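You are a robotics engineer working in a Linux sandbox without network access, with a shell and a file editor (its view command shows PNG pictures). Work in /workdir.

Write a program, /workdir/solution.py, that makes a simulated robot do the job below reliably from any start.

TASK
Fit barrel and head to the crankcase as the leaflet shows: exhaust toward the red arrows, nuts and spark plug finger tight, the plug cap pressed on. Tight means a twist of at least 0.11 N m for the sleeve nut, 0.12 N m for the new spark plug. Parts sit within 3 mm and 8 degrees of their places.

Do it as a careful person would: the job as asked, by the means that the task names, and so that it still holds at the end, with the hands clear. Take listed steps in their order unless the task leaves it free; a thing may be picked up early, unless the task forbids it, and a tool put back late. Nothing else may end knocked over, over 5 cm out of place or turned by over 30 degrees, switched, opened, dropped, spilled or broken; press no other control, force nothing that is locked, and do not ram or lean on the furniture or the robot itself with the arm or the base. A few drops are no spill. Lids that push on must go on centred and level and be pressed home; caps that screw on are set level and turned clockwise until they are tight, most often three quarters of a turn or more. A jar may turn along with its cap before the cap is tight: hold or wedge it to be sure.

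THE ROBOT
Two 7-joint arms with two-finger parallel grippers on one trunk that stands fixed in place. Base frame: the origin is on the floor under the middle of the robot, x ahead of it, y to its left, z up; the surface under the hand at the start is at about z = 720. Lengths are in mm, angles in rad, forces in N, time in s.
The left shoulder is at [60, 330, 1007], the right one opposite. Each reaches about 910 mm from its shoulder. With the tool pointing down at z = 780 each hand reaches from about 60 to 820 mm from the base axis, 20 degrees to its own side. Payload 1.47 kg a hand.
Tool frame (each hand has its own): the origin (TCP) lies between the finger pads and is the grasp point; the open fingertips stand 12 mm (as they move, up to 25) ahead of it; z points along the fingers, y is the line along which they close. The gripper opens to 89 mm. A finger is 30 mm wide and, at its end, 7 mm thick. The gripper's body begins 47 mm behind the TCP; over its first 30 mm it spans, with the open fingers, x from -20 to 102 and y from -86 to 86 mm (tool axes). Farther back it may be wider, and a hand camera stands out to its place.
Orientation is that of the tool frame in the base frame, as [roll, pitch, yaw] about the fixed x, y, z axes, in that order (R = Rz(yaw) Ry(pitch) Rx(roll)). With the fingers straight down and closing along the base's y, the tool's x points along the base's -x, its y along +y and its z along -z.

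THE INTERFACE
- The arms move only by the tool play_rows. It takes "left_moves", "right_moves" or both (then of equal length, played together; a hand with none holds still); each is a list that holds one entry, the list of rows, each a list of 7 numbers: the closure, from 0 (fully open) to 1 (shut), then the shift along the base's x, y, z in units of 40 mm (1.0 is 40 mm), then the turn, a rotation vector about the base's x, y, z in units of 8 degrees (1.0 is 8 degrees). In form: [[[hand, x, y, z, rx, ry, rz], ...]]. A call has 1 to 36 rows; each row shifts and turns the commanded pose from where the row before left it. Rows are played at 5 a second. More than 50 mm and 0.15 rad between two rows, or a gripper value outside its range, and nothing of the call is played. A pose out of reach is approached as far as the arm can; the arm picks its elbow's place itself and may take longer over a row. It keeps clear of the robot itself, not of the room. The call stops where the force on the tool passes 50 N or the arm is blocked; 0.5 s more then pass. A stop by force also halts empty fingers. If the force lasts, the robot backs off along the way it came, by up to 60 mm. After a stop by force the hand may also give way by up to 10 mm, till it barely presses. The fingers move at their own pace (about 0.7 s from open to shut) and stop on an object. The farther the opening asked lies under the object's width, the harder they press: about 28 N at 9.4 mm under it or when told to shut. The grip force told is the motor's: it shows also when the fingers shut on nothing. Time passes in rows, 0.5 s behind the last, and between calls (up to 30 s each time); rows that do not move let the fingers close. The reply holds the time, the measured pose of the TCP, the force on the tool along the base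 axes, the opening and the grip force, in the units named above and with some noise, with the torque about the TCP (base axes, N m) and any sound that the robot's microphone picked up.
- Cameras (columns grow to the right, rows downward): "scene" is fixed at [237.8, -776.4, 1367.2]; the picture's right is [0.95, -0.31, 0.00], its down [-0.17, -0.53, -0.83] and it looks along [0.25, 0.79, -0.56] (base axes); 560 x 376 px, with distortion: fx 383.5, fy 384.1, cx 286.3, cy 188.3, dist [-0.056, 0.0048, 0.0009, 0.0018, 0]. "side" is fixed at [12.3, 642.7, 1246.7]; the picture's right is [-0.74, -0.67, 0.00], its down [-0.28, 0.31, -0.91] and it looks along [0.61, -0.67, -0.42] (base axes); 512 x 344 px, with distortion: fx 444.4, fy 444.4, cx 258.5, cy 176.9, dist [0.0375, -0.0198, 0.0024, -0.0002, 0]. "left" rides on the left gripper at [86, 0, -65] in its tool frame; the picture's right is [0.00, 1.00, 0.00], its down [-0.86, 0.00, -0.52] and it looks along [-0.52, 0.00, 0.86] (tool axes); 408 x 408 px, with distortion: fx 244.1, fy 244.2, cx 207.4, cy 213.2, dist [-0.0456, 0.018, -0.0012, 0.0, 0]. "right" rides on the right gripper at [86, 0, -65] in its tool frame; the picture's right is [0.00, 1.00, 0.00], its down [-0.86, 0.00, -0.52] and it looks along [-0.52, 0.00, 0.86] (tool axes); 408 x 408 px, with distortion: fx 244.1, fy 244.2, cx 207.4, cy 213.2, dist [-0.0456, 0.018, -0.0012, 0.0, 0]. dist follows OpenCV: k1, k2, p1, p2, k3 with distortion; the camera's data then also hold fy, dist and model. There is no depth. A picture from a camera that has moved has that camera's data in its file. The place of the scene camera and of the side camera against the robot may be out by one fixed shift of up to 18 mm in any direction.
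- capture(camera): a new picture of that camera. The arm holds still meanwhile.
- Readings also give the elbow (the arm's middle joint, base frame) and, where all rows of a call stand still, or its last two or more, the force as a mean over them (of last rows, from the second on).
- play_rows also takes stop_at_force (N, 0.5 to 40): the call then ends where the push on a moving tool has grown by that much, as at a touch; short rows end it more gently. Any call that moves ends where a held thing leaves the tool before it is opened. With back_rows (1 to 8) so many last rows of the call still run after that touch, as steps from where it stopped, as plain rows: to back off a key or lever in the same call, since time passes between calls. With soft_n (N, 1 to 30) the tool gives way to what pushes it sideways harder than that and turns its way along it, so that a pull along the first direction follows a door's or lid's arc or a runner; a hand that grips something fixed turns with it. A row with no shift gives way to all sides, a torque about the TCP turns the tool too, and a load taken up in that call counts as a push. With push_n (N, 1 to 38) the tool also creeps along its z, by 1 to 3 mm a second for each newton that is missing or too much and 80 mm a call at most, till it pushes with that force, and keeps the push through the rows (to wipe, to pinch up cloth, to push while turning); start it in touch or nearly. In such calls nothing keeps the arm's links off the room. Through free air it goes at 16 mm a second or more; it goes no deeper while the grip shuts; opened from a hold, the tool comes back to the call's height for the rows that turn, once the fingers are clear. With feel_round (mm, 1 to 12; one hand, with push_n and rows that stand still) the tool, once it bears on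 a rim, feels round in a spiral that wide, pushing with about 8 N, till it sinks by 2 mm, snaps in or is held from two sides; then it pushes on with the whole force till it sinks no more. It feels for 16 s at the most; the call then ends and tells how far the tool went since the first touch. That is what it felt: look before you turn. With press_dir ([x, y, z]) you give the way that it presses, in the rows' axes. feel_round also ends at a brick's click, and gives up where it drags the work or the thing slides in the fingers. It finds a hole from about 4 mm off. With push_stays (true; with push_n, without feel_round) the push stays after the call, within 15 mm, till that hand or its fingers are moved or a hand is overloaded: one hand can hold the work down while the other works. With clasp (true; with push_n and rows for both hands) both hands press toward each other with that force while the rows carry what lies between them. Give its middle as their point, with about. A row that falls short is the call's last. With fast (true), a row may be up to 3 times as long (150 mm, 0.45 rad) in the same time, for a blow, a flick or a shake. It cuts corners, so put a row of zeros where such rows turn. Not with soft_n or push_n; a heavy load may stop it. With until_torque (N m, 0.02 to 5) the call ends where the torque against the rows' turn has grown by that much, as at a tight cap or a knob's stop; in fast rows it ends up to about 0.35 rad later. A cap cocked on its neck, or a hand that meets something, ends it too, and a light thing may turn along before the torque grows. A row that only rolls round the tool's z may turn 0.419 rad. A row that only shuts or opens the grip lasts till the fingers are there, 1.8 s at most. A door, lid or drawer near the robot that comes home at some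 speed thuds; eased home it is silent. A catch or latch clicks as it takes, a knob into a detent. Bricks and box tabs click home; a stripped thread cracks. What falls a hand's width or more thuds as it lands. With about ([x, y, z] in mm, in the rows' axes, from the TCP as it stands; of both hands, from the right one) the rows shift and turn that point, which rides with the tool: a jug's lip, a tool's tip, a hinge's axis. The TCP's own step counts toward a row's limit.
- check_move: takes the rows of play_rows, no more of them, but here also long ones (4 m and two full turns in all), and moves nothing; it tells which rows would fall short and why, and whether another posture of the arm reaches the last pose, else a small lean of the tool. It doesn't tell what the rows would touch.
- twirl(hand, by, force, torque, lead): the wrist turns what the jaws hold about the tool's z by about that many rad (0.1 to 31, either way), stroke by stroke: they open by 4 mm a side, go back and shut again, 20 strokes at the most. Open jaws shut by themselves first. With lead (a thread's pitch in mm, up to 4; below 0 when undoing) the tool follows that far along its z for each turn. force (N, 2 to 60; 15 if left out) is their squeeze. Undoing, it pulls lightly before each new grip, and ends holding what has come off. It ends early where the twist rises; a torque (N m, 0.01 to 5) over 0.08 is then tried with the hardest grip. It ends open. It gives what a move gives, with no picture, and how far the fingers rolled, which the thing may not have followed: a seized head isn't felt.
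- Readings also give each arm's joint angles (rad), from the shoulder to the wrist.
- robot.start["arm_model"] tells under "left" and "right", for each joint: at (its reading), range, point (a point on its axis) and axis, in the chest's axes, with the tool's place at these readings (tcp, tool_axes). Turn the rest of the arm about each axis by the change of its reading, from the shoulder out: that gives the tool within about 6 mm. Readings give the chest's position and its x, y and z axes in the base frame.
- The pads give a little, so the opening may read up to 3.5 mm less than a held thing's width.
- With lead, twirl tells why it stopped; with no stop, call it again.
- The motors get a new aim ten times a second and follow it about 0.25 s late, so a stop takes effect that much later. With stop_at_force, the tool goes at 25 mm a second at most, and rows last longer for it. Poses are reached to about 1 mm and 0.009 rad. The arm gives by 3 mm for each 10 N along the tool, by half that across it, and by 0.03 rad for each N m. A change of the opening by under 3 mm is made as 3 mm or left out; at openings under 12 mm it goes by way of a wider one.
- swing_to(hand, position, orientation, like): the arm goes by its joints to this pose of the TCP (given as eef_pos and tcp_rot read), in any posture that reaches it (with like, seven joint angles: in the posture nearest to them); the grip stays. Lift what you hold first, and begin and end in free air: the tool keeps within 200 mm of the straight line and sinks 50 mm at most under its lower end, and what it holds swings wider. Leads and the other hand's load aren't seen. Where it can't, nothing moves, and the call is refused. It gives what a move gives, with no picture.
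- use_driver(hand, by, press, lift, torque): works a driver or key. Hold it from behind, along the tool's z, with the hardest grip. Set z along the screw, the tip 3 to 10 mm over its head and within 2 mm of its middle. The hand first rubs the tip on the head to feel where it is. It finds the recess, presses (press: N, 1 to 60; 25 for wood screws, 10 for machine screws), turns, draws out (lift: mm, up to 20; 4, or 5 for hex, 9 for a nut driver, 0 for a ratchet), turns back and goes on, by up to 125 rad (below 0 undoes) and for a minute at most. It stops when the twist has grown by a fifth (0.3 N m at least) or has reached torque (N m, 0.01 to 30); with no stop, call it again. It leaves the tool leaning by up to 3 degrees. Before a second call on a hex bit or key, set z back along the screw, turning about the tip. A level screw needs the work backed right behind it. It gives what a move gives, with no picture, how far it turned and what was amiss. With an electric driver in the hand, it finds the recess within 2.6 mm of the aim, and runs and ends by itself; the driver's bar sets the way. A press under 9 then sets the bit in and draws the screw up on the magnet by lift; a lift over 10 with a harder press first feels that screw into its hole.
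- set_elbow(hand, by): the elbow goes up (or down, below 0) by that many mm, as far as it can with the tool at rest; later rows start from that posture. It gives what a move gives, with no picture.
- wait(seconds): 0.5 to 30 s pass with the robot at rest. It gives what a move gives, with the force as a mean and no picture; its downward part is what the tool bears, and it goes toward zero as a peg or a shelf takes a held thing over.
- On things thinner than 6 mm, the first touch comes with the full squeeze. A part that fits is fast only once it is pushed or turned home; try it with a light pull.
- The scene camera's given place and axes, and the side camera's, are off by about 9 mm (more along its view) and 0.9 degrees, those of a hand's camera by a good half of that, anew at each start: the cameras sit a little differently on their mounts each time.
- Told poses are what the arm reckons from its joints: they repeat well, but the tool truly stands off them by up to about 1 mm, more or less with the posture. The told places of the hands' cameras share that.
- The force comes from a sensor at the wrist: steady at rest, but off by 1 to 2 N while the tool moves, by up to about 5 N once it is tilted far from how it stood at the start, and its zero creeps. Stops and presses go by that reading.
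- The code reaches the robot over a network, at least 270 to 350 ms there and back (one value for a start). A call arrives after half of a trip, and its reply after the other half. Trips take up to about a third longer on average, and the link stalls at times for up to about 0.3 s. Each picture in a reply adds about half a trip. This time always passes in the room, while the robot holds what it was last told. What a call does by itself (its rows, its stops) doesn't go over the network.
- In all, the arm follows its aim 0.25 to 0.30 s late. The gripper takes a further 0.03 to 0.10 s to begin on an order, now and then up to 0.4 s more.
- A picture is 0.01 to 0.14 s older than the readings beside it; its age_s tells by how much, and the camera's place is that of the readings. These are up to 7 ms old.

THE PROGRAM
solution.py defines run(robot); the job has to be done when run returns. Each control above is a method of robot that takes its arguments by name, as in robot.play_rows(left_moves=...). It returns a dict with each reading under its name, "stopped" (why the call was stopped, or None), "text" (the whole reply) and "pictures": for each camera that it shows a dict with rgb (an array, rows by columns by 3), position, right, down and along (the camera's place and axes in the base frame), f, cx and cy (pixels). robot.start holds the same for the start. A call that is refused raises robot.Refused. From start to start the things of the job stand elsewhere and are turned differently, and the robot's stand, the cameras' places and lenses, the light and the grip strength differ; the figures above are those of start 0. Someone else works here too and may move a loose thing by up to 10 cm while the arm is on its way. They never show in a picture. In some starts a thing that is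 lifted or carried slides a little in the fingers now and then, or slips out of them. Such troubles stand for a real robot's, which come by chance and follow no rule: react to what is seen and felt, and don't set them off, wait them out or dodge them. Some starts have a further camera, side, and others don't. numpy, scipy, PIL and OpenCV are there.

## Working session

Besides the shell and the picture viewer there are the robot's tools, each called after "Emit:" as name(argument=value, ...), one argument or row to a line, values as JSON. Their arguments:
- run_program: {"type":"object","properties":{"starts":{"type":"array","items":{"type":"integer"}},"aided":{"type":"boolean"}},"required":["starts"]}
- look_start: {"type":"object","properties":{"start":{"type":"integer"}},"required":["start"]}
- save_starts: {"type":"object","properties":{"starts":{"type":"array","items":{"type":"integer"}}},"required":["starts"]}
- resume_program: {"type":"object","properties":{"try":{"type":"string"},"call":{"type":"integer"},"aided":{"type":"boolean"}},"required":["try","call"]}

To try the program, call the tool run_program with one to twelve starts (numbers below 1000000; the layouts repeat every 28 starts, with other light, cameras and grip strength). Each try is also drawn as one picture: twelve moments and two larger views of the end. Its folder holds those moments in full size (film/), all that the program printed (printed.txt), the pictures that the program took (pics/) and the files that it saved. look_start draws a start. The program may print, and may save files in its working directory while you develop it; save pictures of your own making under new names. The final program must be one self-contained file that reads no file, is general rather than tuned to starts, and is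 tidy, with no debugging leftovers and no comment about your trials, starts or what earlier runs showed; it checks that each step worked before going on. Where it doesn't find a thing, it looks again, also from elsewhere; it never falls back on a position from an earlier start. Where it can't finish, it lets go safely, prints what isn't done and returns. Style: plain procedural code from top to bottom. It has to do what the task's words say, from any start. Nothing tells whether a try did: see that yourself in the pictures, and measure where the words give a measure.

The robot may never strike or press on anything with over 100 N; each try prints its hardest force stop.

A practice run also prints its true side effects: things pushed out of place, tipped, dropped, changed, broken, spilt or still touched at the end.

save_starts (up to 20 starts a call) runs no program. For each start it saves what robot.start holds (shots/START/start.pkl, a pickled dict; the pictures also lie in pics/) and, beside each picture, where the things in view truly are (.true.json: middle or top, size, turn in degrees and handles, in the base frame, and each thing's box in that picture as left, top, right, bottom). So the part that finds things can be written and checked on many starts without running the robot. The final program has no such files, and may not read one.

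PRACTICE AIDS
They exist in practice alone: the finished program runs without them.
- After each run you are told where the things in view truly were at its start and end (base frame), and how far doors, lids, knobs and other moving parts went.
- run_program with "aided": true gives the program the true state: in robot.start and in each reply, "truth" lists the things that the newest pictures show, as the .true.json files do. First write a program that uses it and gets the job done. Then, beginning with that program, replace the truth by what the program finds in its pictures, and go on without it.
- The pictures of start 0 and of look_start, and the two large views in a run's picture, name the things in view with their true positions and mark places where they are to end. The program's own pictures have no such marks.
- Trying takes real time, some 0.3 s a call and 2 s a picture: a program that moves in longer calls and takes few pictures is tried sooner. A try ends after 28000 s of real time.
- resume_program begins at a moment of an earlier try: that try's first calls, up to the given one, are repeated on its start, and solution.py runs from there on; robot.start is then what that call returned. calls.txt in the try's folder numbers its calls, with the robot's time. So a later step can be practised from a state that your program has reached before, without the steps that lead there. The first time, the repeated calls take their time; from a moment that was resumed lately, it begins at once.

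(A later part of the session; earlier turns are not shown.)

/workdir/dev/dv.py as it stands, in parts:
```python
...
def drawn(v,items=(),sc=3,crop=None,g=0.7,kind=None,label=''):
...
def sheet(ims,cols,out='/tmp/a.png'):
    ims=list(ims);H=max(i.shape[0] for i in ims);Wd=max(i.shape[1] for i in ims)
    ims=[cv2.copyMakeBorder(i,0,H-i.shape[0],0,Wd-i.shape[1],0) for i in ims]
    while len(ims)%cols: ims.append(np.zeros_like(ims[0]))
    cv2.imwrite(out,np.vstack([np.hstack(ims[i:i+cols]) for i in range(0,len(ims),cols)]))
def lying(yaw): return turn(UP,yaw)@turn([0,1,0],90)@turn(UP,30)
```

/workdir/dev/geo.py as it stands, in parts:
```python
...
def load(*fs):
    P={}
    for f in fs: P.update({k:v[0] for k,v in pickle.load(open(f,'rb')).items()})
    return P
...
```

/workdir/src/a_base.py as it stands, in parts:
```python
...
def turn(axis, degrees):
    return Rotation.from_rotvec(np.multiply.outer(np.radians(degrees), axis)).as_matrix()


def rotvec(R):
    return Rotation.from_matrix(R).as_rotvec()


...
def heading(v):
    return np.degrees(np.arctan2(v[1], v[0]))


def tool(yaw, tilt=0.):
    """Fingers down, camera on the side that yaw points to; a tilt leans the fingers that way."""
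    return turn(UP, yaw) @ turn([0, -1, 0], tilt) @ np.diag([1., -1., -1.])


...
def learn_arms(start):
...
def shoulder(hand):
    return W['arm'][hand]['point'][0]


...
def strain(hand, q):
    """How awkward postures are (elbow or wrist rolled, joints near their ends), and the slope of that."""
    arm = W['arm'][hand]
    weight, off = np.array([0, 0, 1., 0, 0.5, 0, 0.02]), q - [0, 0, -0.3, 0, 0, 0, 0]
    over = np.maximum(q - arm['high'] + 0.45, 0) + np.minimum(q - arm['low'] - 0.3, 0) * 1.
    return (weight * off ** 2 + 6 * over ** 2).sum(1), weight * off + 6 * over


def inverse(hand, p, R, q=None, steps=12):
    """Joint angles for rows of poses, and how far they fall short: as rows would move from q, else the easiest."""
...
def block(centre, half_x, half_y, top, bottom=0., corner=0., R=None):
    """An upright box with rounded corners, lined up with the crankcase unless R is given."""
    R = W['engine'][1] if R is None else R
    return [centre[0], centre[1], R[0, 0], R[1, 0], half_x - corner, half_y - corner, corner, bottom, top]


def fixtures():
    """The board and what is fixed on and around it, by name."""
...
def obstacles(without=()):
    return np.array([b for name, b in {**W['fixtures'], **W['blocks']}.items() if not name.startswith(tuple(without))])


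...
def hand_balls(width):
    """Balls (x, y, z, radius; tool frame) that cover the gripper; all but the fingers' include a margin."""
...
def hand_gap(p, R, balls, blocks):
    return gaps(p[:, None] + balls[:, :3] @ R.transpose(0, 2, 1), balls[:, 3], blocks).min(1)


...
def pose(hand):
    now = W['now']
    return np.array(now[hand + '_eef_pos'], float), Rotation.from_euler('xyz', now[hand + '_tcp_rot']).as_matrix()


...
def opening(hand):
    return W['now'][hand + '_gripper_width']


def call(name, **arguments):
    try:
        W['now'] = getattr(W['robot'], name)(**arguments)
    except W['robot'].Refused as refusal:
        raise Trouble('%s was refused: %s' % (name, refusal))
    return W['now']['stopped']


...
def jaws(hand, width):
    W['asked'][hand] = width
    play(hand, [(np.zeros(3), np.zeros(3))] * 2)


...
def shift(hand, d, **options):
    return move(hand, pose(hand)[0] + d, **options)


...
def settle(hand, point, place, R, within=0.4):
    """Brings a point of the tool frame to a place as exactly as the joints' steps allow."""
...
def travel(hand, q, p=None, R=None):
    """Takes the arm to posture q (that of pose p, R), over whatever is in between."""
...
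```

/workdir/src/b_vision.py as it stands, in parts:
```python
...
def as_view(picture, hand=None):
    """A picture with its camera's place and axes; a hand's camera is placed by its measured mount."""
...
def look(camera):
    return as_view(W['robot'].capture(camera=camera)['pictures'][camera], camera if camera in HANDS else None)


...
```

View /tmp/a.png

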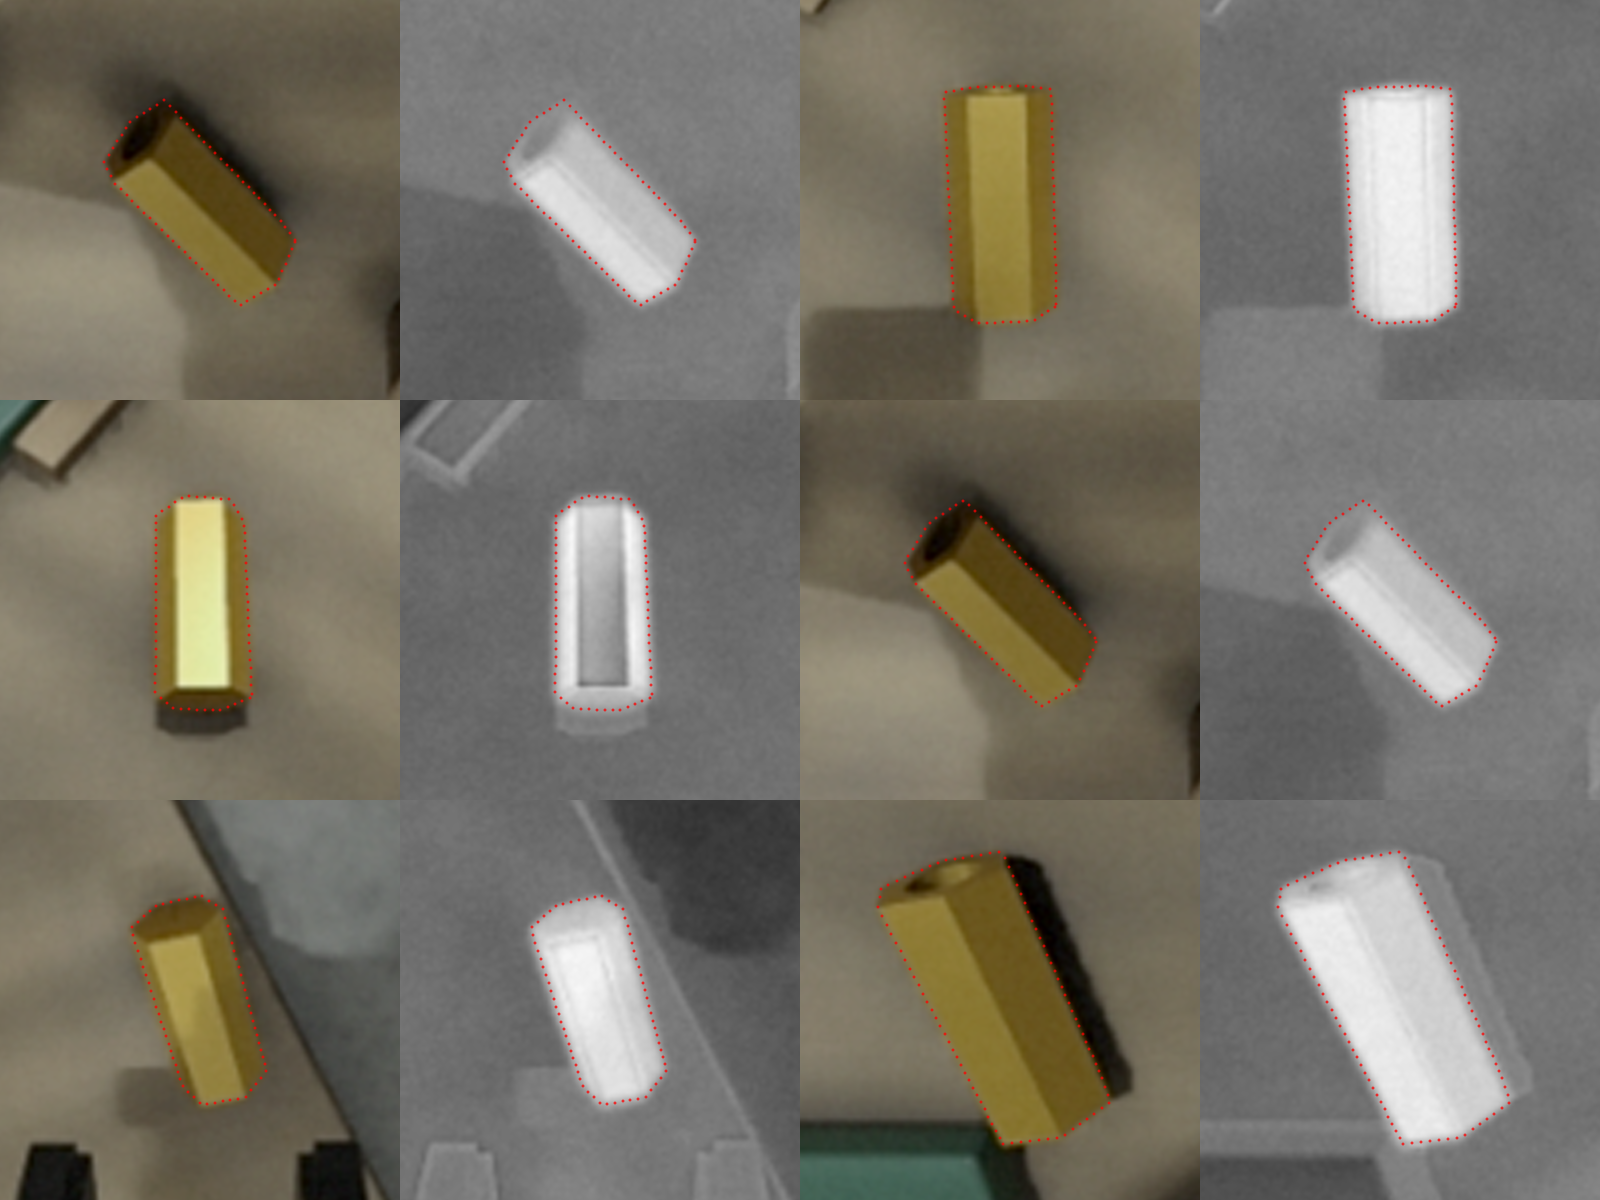

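```bash
cd /workdir; tail -9 runs/012_start0/calls.txt; cat > dev/ex.py <<'E'
exec(open('/workdir/dev/dv.py').read())
PICS={}
def snap(h,name):
    v=look(h);PICS[name]={k:(x.astype(np.uint8) if k=='rgb' else x) for k,x in v.items()};pickle.dump(PICS,open('views.pkl','wb'));return v
def say(h,tag=''):
    r=W['now'];print(tag,r['clock'],r[h+'_eef_pos'],'F',r[h+'_contact_force'],'T',r[h+'_wrist_torque'],'w',r[h+'_gripper_width'],r[h+'_grip_force'],'|',' / '.join(l for l in r['text'].split('\n') if not l.startswith(('left_','right_','clock','chest','left joints','right joints')))[:330])
def truth(*names):
    t=W['robot'].capture(camera='scene').get('truth',[]); t=t['things'] if isinstance(t,dict) else t
    for a in t:
        if any(n in a['name'] for n in names): print('   TRUE',a['name'],a['centre'],a['yaw'],a['tilt'],a['foot_top_z'])
def setup(robot,stack=True):
    W['robot']=robot;W['dice']=np.random.default_rng(0);call('wait',seconds=0.5)
    st=pickle.load(open('/workdir/shots/0/start.pkl','rb'));learn_arms(st)
    W['engine']=(np.array([543,-25,0.]),np.eye(3));W['fixtures']=fixtures()
    W['blocks']={'stack':block(at(0,0,0),45,45,931,800,16),'exhaust':block(at(-57,0,0),14,13,880,830),'boss':block(at(0,0,0),14,14,941,900,14)}
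    for k,s in enumerate(STUDS): W['blocks']['stud %d'%k]=block(at(*s),4,4,938,800,4)
    W['load']={h:np.zeros((0,4)) for h in HANDS};W['asked']={h:(opening(h) if W['now'][h+'_grip_force']<5 else 0) for h in HANDS}
    W['home']={h:inverse(h,np.array([shoulder(h)*[1,1.3,1]+[260,0,90]]),tool(0)[None])[0][0] for h in HANDS}
    W['now']=dict(st)
    for h,fix in (('left',0.0),('right',-1.1)):
        off=np.load('/workdir/dev/off0_%s.npy'%h);v=as_view(st['pictures'][h],h);p,R=v['tool']
        W['mount'][h]=(R.T@(v['place']+v['axes']@(off[:3]+[fix,0,0])-p),R.T@v['axes']@Rotation.from_rotvec(off[3:]).as_matrix())
    call('wait',seconds=0.5)
def goto(h,p,R):
    q,e=inverse(h,np.array([p],float),R[None]);print('goto',np.round(p),q[0],e.round(1))
    assert e[0]<1
    travel(h,q[0],np.array(p,float),R)
def views(run):
    P=pickle.load(open(glob.glob('/workdir/runs/%s*/views.pkl'%run)[0],'rb'))
    for v in P.values(): v['rgb']=v['rgb'].astype(np.float32)
    return P
E
cat > solution.py <<'E'
exec(open('/workdir/dev/ex.py').read())
def run(robot):
    setup(robot);h='right'
    R=tool(0,0)
    G=np.array([611.5,-184.5,743.6]);gp=np.array([0,0,tip(17)-3])
    jaws(h,30);goto(h,G-R@gp+[0,0,25],R)
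    G,_,s=fit([snap(h,'w_look')],WASHER,'light',G,np.eye(3),(5,5,0,0,0,0));print(G,s)
    settle(h,gp,G,R,.5);jaws(h,12);say(h,'grip');v=snap(h,'w_grip');p,Rm=pose(h);inh=Rm.T@(G-p);inh[1]=0
    shift(h,[0,0,25],step=8)
    T=at(27,-27,948);goto(h,T-R@inh,R)
    v=snap(h,'w_hover');C,Rc,s=fit([v],HEAD,'light',at(-.5,.5,HEAD_FOOT),np.eye(3),(3,3,1,0,0,2),(4,3,2,2));print('head',C,s)
    T=C+[27,-27,0];T[2]=941
    settle(h,inh,T,R);snap(h,'w_hover2');shift(h,[0,0,-10],step=1,stop_at_force=3);say(h,'down');p,Rm=pose(h);print('washer at',p+Rm@inh);snap(h,'w_down')
    jaws(h,24);say(h,'open');shift(h,[0,0,40]);truth('washer');snap(h,'w_done')
    # nut
    a=turn(UP,36.6)[:,0];N=np.array([514.6,-165.2,739]);R=tool(36.6,45)
    g=N-8*a; gp=np.array([-15+6*.707,0,tip(16)-6*.707])
    jaws(h,28)
    goto(h,g-R@gp+[0,0,45],R)
    N,Rn,s=fit([snap(h,'n_look')],NUT,'brass',N,lying(36.6));print(N,heading(Rn[:,2]),s)
    a=Rn[:,2];g=N-8*a;R=tool(heading(a),45)
    settle(h,gp,g+[0,0,8],R,.6)
    shift(h,[0,0,-14],step=1,stop_at_force=3);say(h,'touch');p,Rm=pose(h);print('corner',p+Rm@[-15,0,tip(28)])
    shift(h,[0,0,1.2]);jaws(h,0);say(h,'grip');snap(h,'n_grip')
    shift(h,[0,0,40],step=10);say(h,'lift');v=snap(h,'n_lift')
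    N,Rn,s=fit([v],NUT,'brass',N+[0,0,40],Rn,(3,1,3,40,8,2),basis=turn(UP,heading(a)));print(N,Rn,s);truth('nut')
    p,Rm=pose(h);inh=Rm.T@(N-p);Rin=Rm.T@Rn;print(inh,Rin)
    W['load'][h]=np.array([[*inh,20]])
    T=C+[27,-27,0];T[2]=938+17+15
    yaws=np.arange(-180,180,15.);Rs=np.array([tool(y,-45) for y in yaws]);ps=T-Rs@inh
    q,e=inverse(h,ps,Rs);gap=hand_gap(ps-[0,0,22],Rs,hand_balls(16),obstacles());print(np.c_[yaws,e,strain(h,q)[0],gap])
    k=np.argmin(np.where((e<1)&(gap>1),strain(h,q)[0],99));R=Rs[k];print(yaws[k])
    travel(h,q[k],ps[k],R);say(h,'hover');v=snap(h,'n_hover');truth('nut')
    p,Rm=pose(h);N,Rn,s=fit([v],NUT,'brass',p+Rm@inh,Rm@Rin,(2,1,2,2,5,20),basis=turn(UP,yaws[k]));print(N,Rn,s)
    C2,Rc,s=fit([v],HEAD,'light',C,np.eye(3),(3,3,1,0,0,2),(3,2,2));print('head',C2,s)
    inh=Rm.T@(N-p);T[2]=938+17+2
    settle(h,inh,T,R);snap(h,'n_hover2')
    shift(h,[0,0,-14],step=1,stop_at_force=3);say(h,'down');p,Rm=pose(h);print('nut foot at',p+Rm@inh-[0,0,17]);snap(h,'n_down');truth('nut')
E
```

```text
177 245.2 s play_rows
178 245.6 s capture
179 247.9 s play_rows
180 250.2 s play_rows
181 250.5 s capture
182 252.7 s play_rows
183 253.0 s capture
184 255.4 s play_rows
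185 255.7 s capture
```

Emit:
resume_program(
  try="012_start0",
  call=178,
  aided=true,
)

```text
start 0: the program crashed; ended at 306 s after 45 calls; force stops 0; side effects: te nut1 is still touched; picture: runs/014_start0/film.png
truly, at the start (base frame, mm): base gasket middle [613.0, 160.0, 745.0], turned -90.0 degrees; cylinder barrel middle [404.0, 154.0, 773.0], turned -66.0 degrees; head gasket middle [613.0, 275.0, 745.0], turned -90.0 degrees; finned head middle [493.0, 290.0, 751.0], turned -90.0 degrees; washer middle [613.0, -185.0, 743.0], turned -90.0 degrees; washer middle [613.0, -235.0, 743.0], turned -90.0 degrees; washer middle [613.0, -285.0, 743.0], turned -90.0 degrees; washer middle [613.0, -335.0, 743.0], turned -90.0 degrees; sleeve nut middle [389.0, -192.0, 739.0], turned -153.0 degrees; sleeve nut middle [516.0, -165.0, 739.0], turned -55.0 degrees; sleeve nut middle [528.0, -404.0, 739.0], turned 65.0 degrees; sleeve nut middle [641.0, -124.0, 739.0], turned -85.0 degrees; new spark plug middle [646.0, 70.0, 742.0], turned 164.0 degrees; plug cap middle [419.0, 38.0, 742.0], turned -164.0 degrees; crankcase middle [543.0, -25.0, 835.0], turned -90.0 degrees
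truly, at the end (base frame, mm): base gasket middle [543.0, -25.0, 829.0], turned -90.0 degrees; cylinder barrel middle [531.0, -25.0, 860.0], turned -90.0 degrees; finned head middle [544.0, -25.0, 922.0], turned -90.0 degrees; washer middle [571.0, -51.0, 936.0], turned -83.0 degrees; washer middle [613.0, -235.0, 743.0], turned -90.0 degrees; washer middle [613.0, -285.0, 743.0], turned -90.0 degrees; washer middle [613.0, -335.0, 743.0], turned -90.0 degrees; sleeve nut middle [389.0, -192.0, 739.0], turned -135.0 degrees; sleeve nut middle [514.0, -164.0, 829.0], turned 109.0 degrees; sleeve nut middle [528.0, -404.0, 739.0], turned 52.0 degrees; sleeve nut middle [641.0, -124.0, 739.0], turned -72.0 degrees; new spark plug middle [646.0, 70.0, 742.0], turned 165.0 degrees; plug cap middle [419.0, 40.0, 742.0], turned 107.0 degrees; crankcase middle [543.0, -25.0, 835.0], turned -90.0 degrees; engine board middle [513.0, -25.0, 734.0], turned -90.0 degrees; hammer middle [835.0, -227.0, 861.0], turned -93.0 degrees
[514.0, -164.0, 779.0] 130.0 90 [772.0, 786.0]
   TRUE sleeve nut [528.0, -404.0, 739.0] 52.0 90 [732.0, 746.0]
   TRUE sleeve nut [641.0, -124.0, 739.0] -72.0 90 [732.0, 746.0]
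[-5.94 -1.06 25.96] [[-0.41  0.56  0.72]
 [-0.81 -0.59  0.  ]
 [ 0.42 -0.58  0.69]]
[[-180.      0.      0.65   -2.16]
 [-165.      0.      0.62    1.42]
 [-150.      0.      1.08    2.77]
 [-135.      0.      0.61    2.77]
 [-120.      0.      0.64    2.77]
 [-105.      0.      0.58    2.77]
 [ -90.      0.      0.5     2.77]
 [ -75.      0.      0.43    2.77]
 [ -60.      0.      0.36    2.77]
 [ -45.      0.      0.31    2.77]
 [ -30.     12.68    0.35    2.77]
 [ -15.     44.27    0.28    2.77]
 [   0.     69.39    0.18  -35.81]
 [  15.     85.46    0.1   -29.22]
 [  30.     90.44    0.03   -9.21]
 [  45.     83.6     0.01    2.77]
 [  60.     66.02    0.02    2.77]
 [  75.     39.88    0.06    2.77]
 [  90.      7.7     0.1     0.84]
 [ 105.      0.      0.13   -1.04]
 [ 120.      0.      0.2     1.25]
 [ 135.      0.      0.29    1.35]
 [ 150.      0.      0.41    1.25]
 [ 165.      0.      0.54   -0.76]]
120.0
Traceback (most recent call last):
  File "/workdir/src/a_base.py", line 228, in call
    W['now'] = getattr(W['robot'], name)(**arguments)
               ~~~~~~~~~~~~~~~~~~~~~~~~~^^^^^^^^^^^^^
Refused: it found no way there; nothing moved

During handling of the above exception, another exception occurred:

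Traceback (most recent call last):
  File "solution.py", line 33, in run
    travel(h,q[k],ps[k],R);say(h,'hover');v=snap(h,'n_hover');truth('nut')
    ~~~~~~^^^^^^^^^^^^^^^^
  File "/workdir/src/a_base.py", line 317, in travel
    swing(hand, via)
    ~~~~~^^^^^^^^^^^
  File "/workdir/src/a_base.py", line 285, in swing
    stopped = call('swing_to', hand=hand, position=p.tolist(), like=q.tolist(),
  File "/workdir/src/a_base.py", line 230, in call
    raise Trouble('%s was refused: %s' % (name, refusal))
<run_path>.Trouble: swing_to was refused: it found no way there; nothing moved
```

```bash
cd /workdir; head -22 runs/014_start0/printed.txt | cut -c1-250; cat > /tmp/t.py <<'E'
exec(open('/workdir/dev/ex.py').read())
P=views('014')
sheet([drawn(P[n],sc=3,crop=(90,207,260),label=n) for n in P],3)
E
python3 /tmp/t.py
```

```text
goto [ 612. -184.  791.] [ 0.47  0.57 -0.23  1.81  0.18  0.79  0.14] [0.]
[ 613.12 -182.72  743.6 ] 0.8
grip 262.2 [612.4, -183.6, 765.5] F [0.8, -2.3, 0.7] T [-0.07, -0.06, 0.0] w 16.8 16.4 | 
goto [569. -52. 970.] [ 0.73  0.39 -0.28  1.54  0.11  1.23  0.43] [0.]
head [543.99 -23.09 903.5 ] 0.5854922279792746
down 283.6 [570.9, -50.0, 961.8] F [-0.1, -0.1, 0.8] T [0.0, -0.02, 0.0] w 16.8 16.6 | stopped in row 4 (right hand): the force on the tool changed by as much as was asked; the commanded pose now lies on the row's line, as far along as the tool got
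washer at [571.49 -49.99 939.9 ]
open 285.5 [570.9, -49.9, 961.8] F [-0.1, 0.0, 0.5] T [0.0, -0.02, 0.0] w 24.0 0.1 | 
   TRUE washer [571.0, -51.0, 936.0] -83.0 56 [926.0, 946.0]
   TRUE washer [613.0, -235.0, 743.0] -90.0 0 [742.0, 744.0]
   TRUE washer [613.0, -285.0, 743.0] -90.0 0 [742.0, 744.0]
   TRUE washer [613.0, -335.0, 743.0] -90.0 0 [742.0, 744.0]
goto [ 502. -174.  806.] [ 0.23  0.38 -0.19  2.67 -0.7  -0.75  0.17] [0.]
[ 514.52 -163.26  739.  ] 36.63329512933772 0.863013698630137
touch 298.8 [503.0, -171.6, 760.0] F [-0.4, 0.2, 1.8] T [-0.16, 0.11, -0.05] w 28.0 0.0 | stopped in row 13 (right hand): the force on the tool changed by as much as was asked; the commanded pose now lies on the row's line, as far along as the tool g
corner [ 508.59 -167.42  731.76]
grip 301.3 [502.8, -171.3, 760.8] F [-0.6, 0.5, 1.9] T [-0.17, 0.09, -0.09] w 16.0 27.7 | 
lift 303.5 [502.1, -172.6, 801.1] F [-0.4, 0.7, 1.3] T [-0.2, 0.1, -0.11] w 16.0 28.2 | 
[ 512.79 -163.3   778.53] [[-0.48 -0.36  0.8 ]
 [ 0.66  0.46  0.6 ]
 [-0.58  0.81  0.02]] 0.49122807017543857
   TRUE sleeve nut [389.0, -192.0, 739.0] -135.0 90 [732.0, 746.0]
```

View /tmp/a.png

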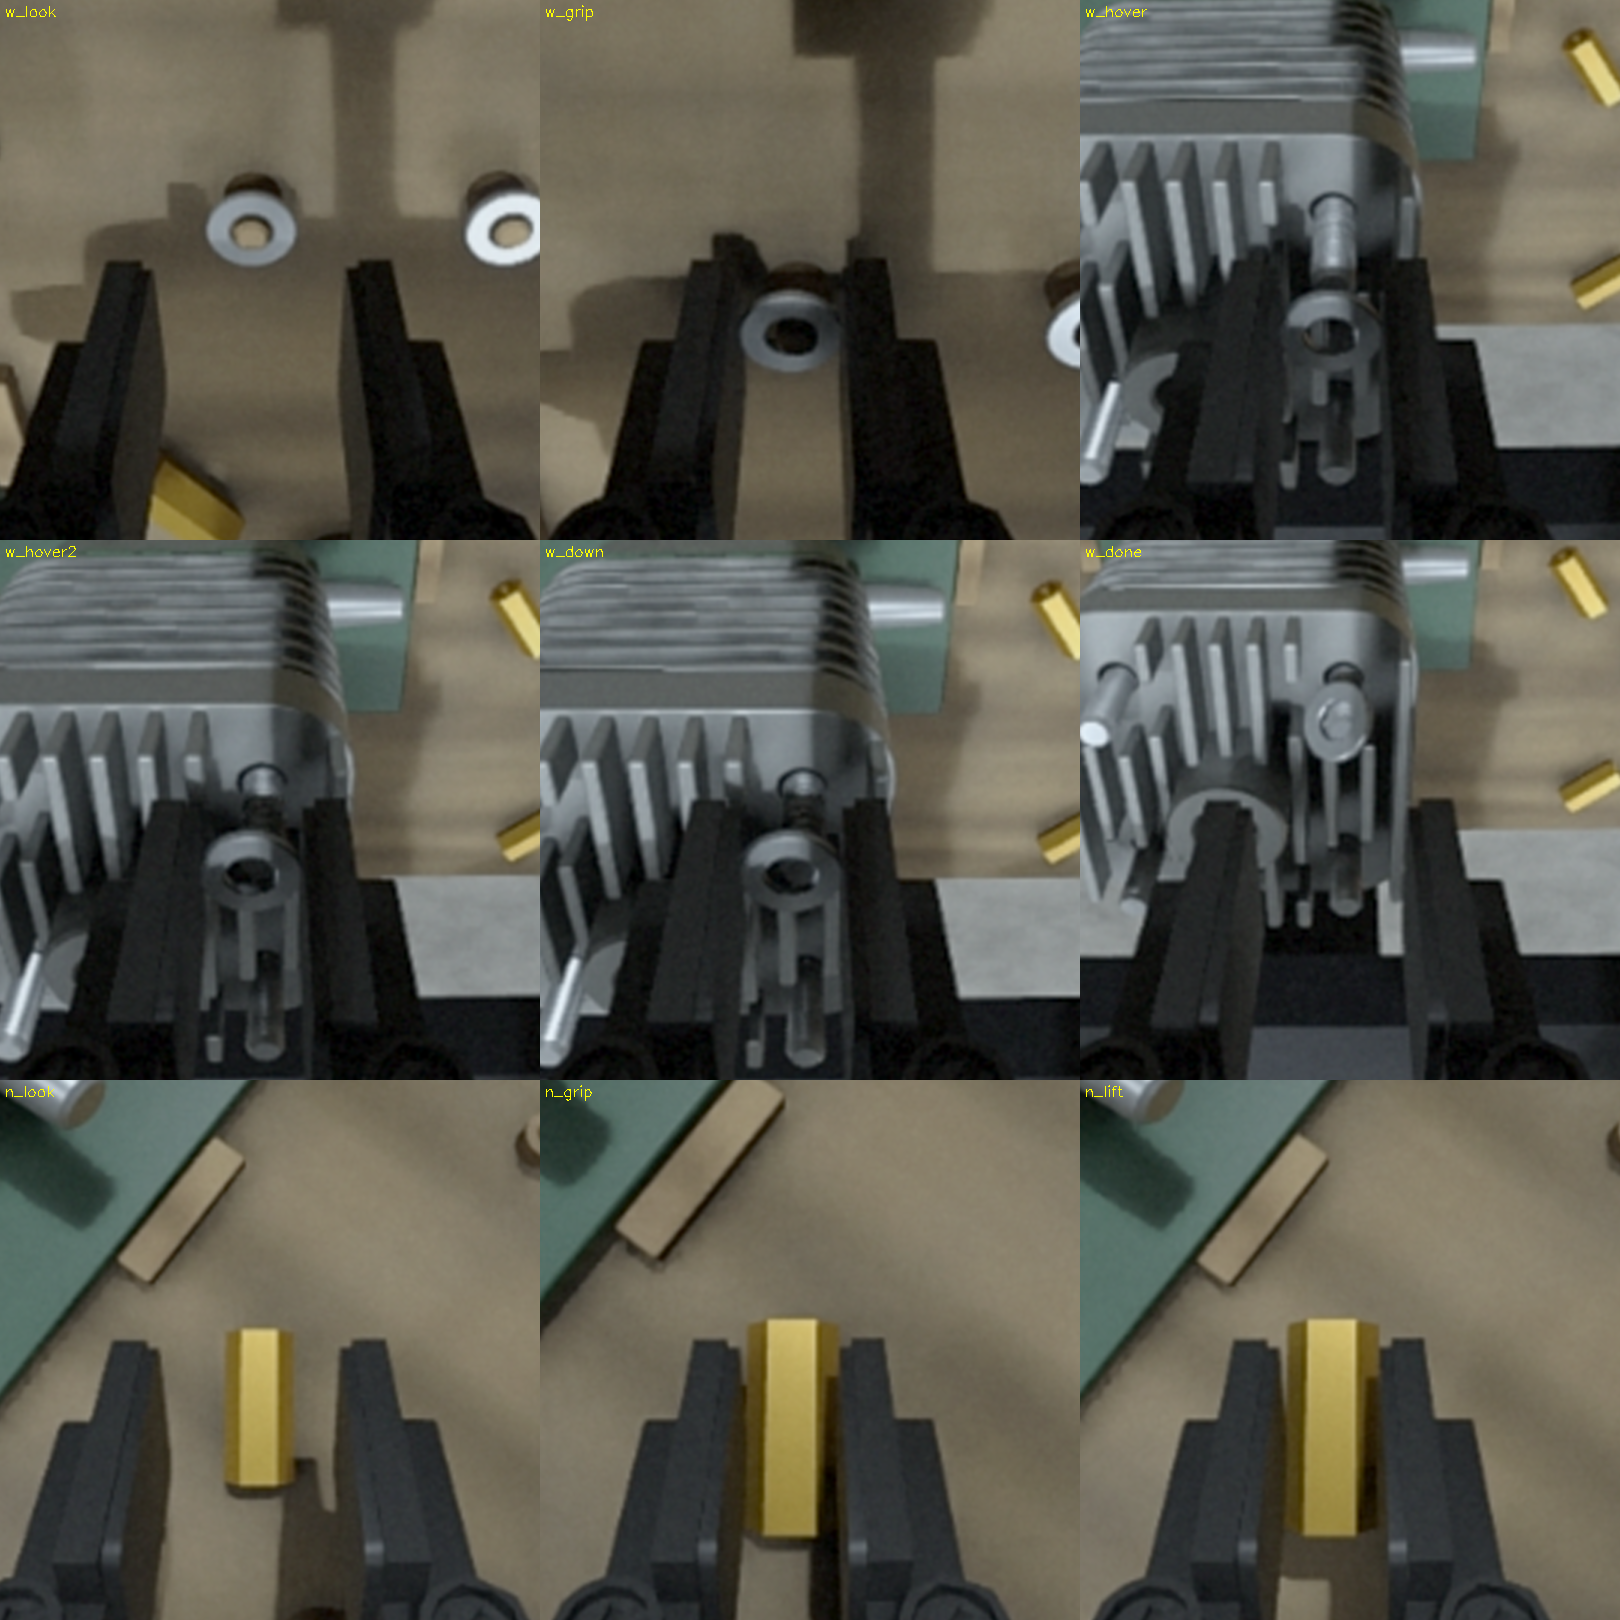

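```bash
cd /workdir; cat > /tmp/t.py <<'E'
exec(open('/workdir/dev/ex.py').read())
def m(pic,r,h):
    p=np.array(r[h+'_eef_pos']);R=Rotation.from_euler('xyz',r[h+'_tcp_rot']).as_matrix()
    A=np.array([pic['right'],pic['down'],pic['along']]).T
    N=np.array([[0,1,0],[-.856,0,-.517],[-.517,0,.856]]).T
    print(R.T@(pic['position']-p),np.degrees(rotvec(R.T@A@N.T)),pic.get('age_s'))
for s in (0,1,2):
  st=pickle.load(open('/workdir/shots/%d/start.pkl'%s,'rb'))
  for h in HANDS: m(st['pictures'][h],st,h)
for run in ('012','013'):
  for n,(pic,r) in pickle.load(open('/workdir/runs/%s_start0/pics.pkl'%run,'rb')).items(): print(n,end=' ');m(pic,r,'right')
for n,(pic,r) in pickle.load(open('/workdir/runs/006_start0/pics.pkl','rb')).items(): print(n,end=' ');m(pic,r,'left')
print(pic['position'],pic['right'],r['left_tcp_rot'],list(pic))
E
python3 /tmp/t.py
```

```text
[ 86.6    0.59 -64.4 ] [ 0.09 -0.02 -0.  ] 0.024
[ 87.1   -1.14 -64.6 ] [0.02 0.   0.02] 0.03
[ 86.1   -0.21 -64.4 ] [-0.01 -0.13  0.11] 0.075
[ 86.2    0.78 -64.5 ] [ 0.03 -0.14  0.04] 0.062
[ 86.8  -0.7 -64.5] [-0.03 -0.03 -0.02] 0.027
[ 84.9    0.09 -64.4 ] [ 0.06 -0.03 -0.06] 0.042
c0 [ 85.29   0.57 -64.92] [-0.01  0.03  0.11] 0.047
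c1 [ 86.32   1.07 -64.64] [-0.02  0.07 -0.06] 0.021
c2 [ 87.39   0.5  -64.88] [-0.03  0.08 -0.  ] 0.035
c3 [ 85.27   0.43 -64.43] [-0.06 -0.04  0.13] 0.048
c4 [ 85.9   -0.97 -64.94] [ 0.07 -0.11  0.08] 0.018
c5 [ 86.67  -1.24 -64.5 ] [0.09 0.   0.07] 0.042
c6 [ 85.29   0.27 -65.17] [-0.05 -0.09 -0.04] 0.018
w0 [ 86.18   1.21 -64.51] [-0.13  0.05  0.06] 0.034
n0 [ 85.74   0.41 -64.89] [-0.1  -0.07  0.11] 0.026
n1 [ 84.93   0.14 -65.05] [ 0.11 -0.05 -0.03] 0.039
w0_look [ 85.63   0.47 -64.78] [-0.01  0.09  0.06] 0.034
w0_lift [ 85.66   0.7  -64.56] [-0.05  0.    0.07] 0.026
w0_hover [ 85.88   0.4  -64.81] [-0.05  0.03 -0.3 ] 0.047
w0_down [ 85.77   0.96 -64.83] [-0.06  0.03  0.06] 0.035
w0_done [ 85.62   0.8  -64.83] [-0.1   0.02  0.07] 0.017
w1_look [ 85.95   1.31 -65.14] [0.02 0.04 0.13] 0.029
w1_lift [ 85.55   0.97 -64.44] [-0.1   0.04  0.11] 0.038
w1_hover [ 85.65   1.18 -64.93] [-0.03 -0.04  0.07] 0.024
w1_down [ 85.59   0.9  -64.73] [-0.05  0.    0.04] 0.046
w1_done [ 85.63   0.75 -64.81] [-0.09 -0.04  0.05] 0.047
w2_look [ 85.75   1.2  -65.12] [-0.07  0.02  0.08] 0.04
w2_lift [ 85.6    1.1  -64.95] [-0.08  0.03  0.1 ] 0.019
w2_hover [ 85.88   0.8  -64.95] [-0.06 -0.03  0.04] 0.018
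w2_down [ 85.58   0.74 -65.05] [-0.06  0.03  0.09] 0.048
w2_done [ 85.53   1.29 -64.57] [-0.09  0.01  0.09] 0.029
w3_look [ 85.75   0.91 -65.08] [-0.15 -0.02  0.1 ] 0.038
w3_lift [ 85.34   0.66 -64.64] [-0.12  0.05  0.  ] 0.038
w3_hover [ 85.43   0.83 -64.78] [-0.06  0.04  0.02] 0.03
w3_down [ 85.64   1.06 -65.11] [-0.08  0.03  0.01] 0.017
w3_done [ 85.89   0.76 -65.25] [-0.05  0.03  0.  ] 0.028
n0 [ 86.11   0.93 -64.94] [-0.03  0.05 -0.05] 0.033
n1 [ 86.55   1.52 -64.69] [-0.18  0.06  0.03] 0.039
g90 [ 85.67   0.45 -65.22] [0.13 0.16 0.06] 0.021
g90t [ 85.9    0.05 -65.34] [-0.06  0.08  0.13] 0.021
g180 [ 85.76  -0.2  -64.06] [-0.09 -0.04  0.24] 0.041
g180t [ 86.03  -1.06 -64.15] [-0.02 -0.1  -0.02] 0.048
g180u [ 85.96  -0.89 -64.27] [-0.02 -0.14 -0.05] 0.022
g270t [ 87.02  -0.39 -64.03] [-0.07  0.02  0.05] 0.019
g270 [ 86.93  -0.16 -64.53] [-0.01 -0.04  0.07] 0.048
g180b [ 86.25   0.12 -64.18] [-0.05  0.    0.15] 0.047
cc_a [ 85.9    0.01 -64.64] [-0.06  0.09  0.13] 0.035
cc_b [ 85.86  -0.58 -64.41] [ 0.06 -0.07 -0.08] 0.039
cc_c [ 86.36  -0.36 -64.9 ] [ 0.03  0.03 -0.02] 0.034
cc_d [ 86.06  -0.46 -65.09] [ 0.02  0.01 -0.05] 0.042
rep0 [ 86.21  -0.88 -65.23] [-0.05  0.13 -0.02] 0.05
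rep1 [ 86.21  -0.88 -65.23] [-0.05  0.13 -0.02] 0.036
rep2 [ 86.21  -0.88 -65.23] [-0.05  0.13 -0.02] 0.018
[ 386.1   92.7 1030.9] [-0.51 -0.86  0.  ] [3.133, -1.476, -0.525] ['position', 'right', 'down', 'along', 'f', 'cx', 'cy', 'fy', 'dist', 'model', 'age_s', 'rgb']
```

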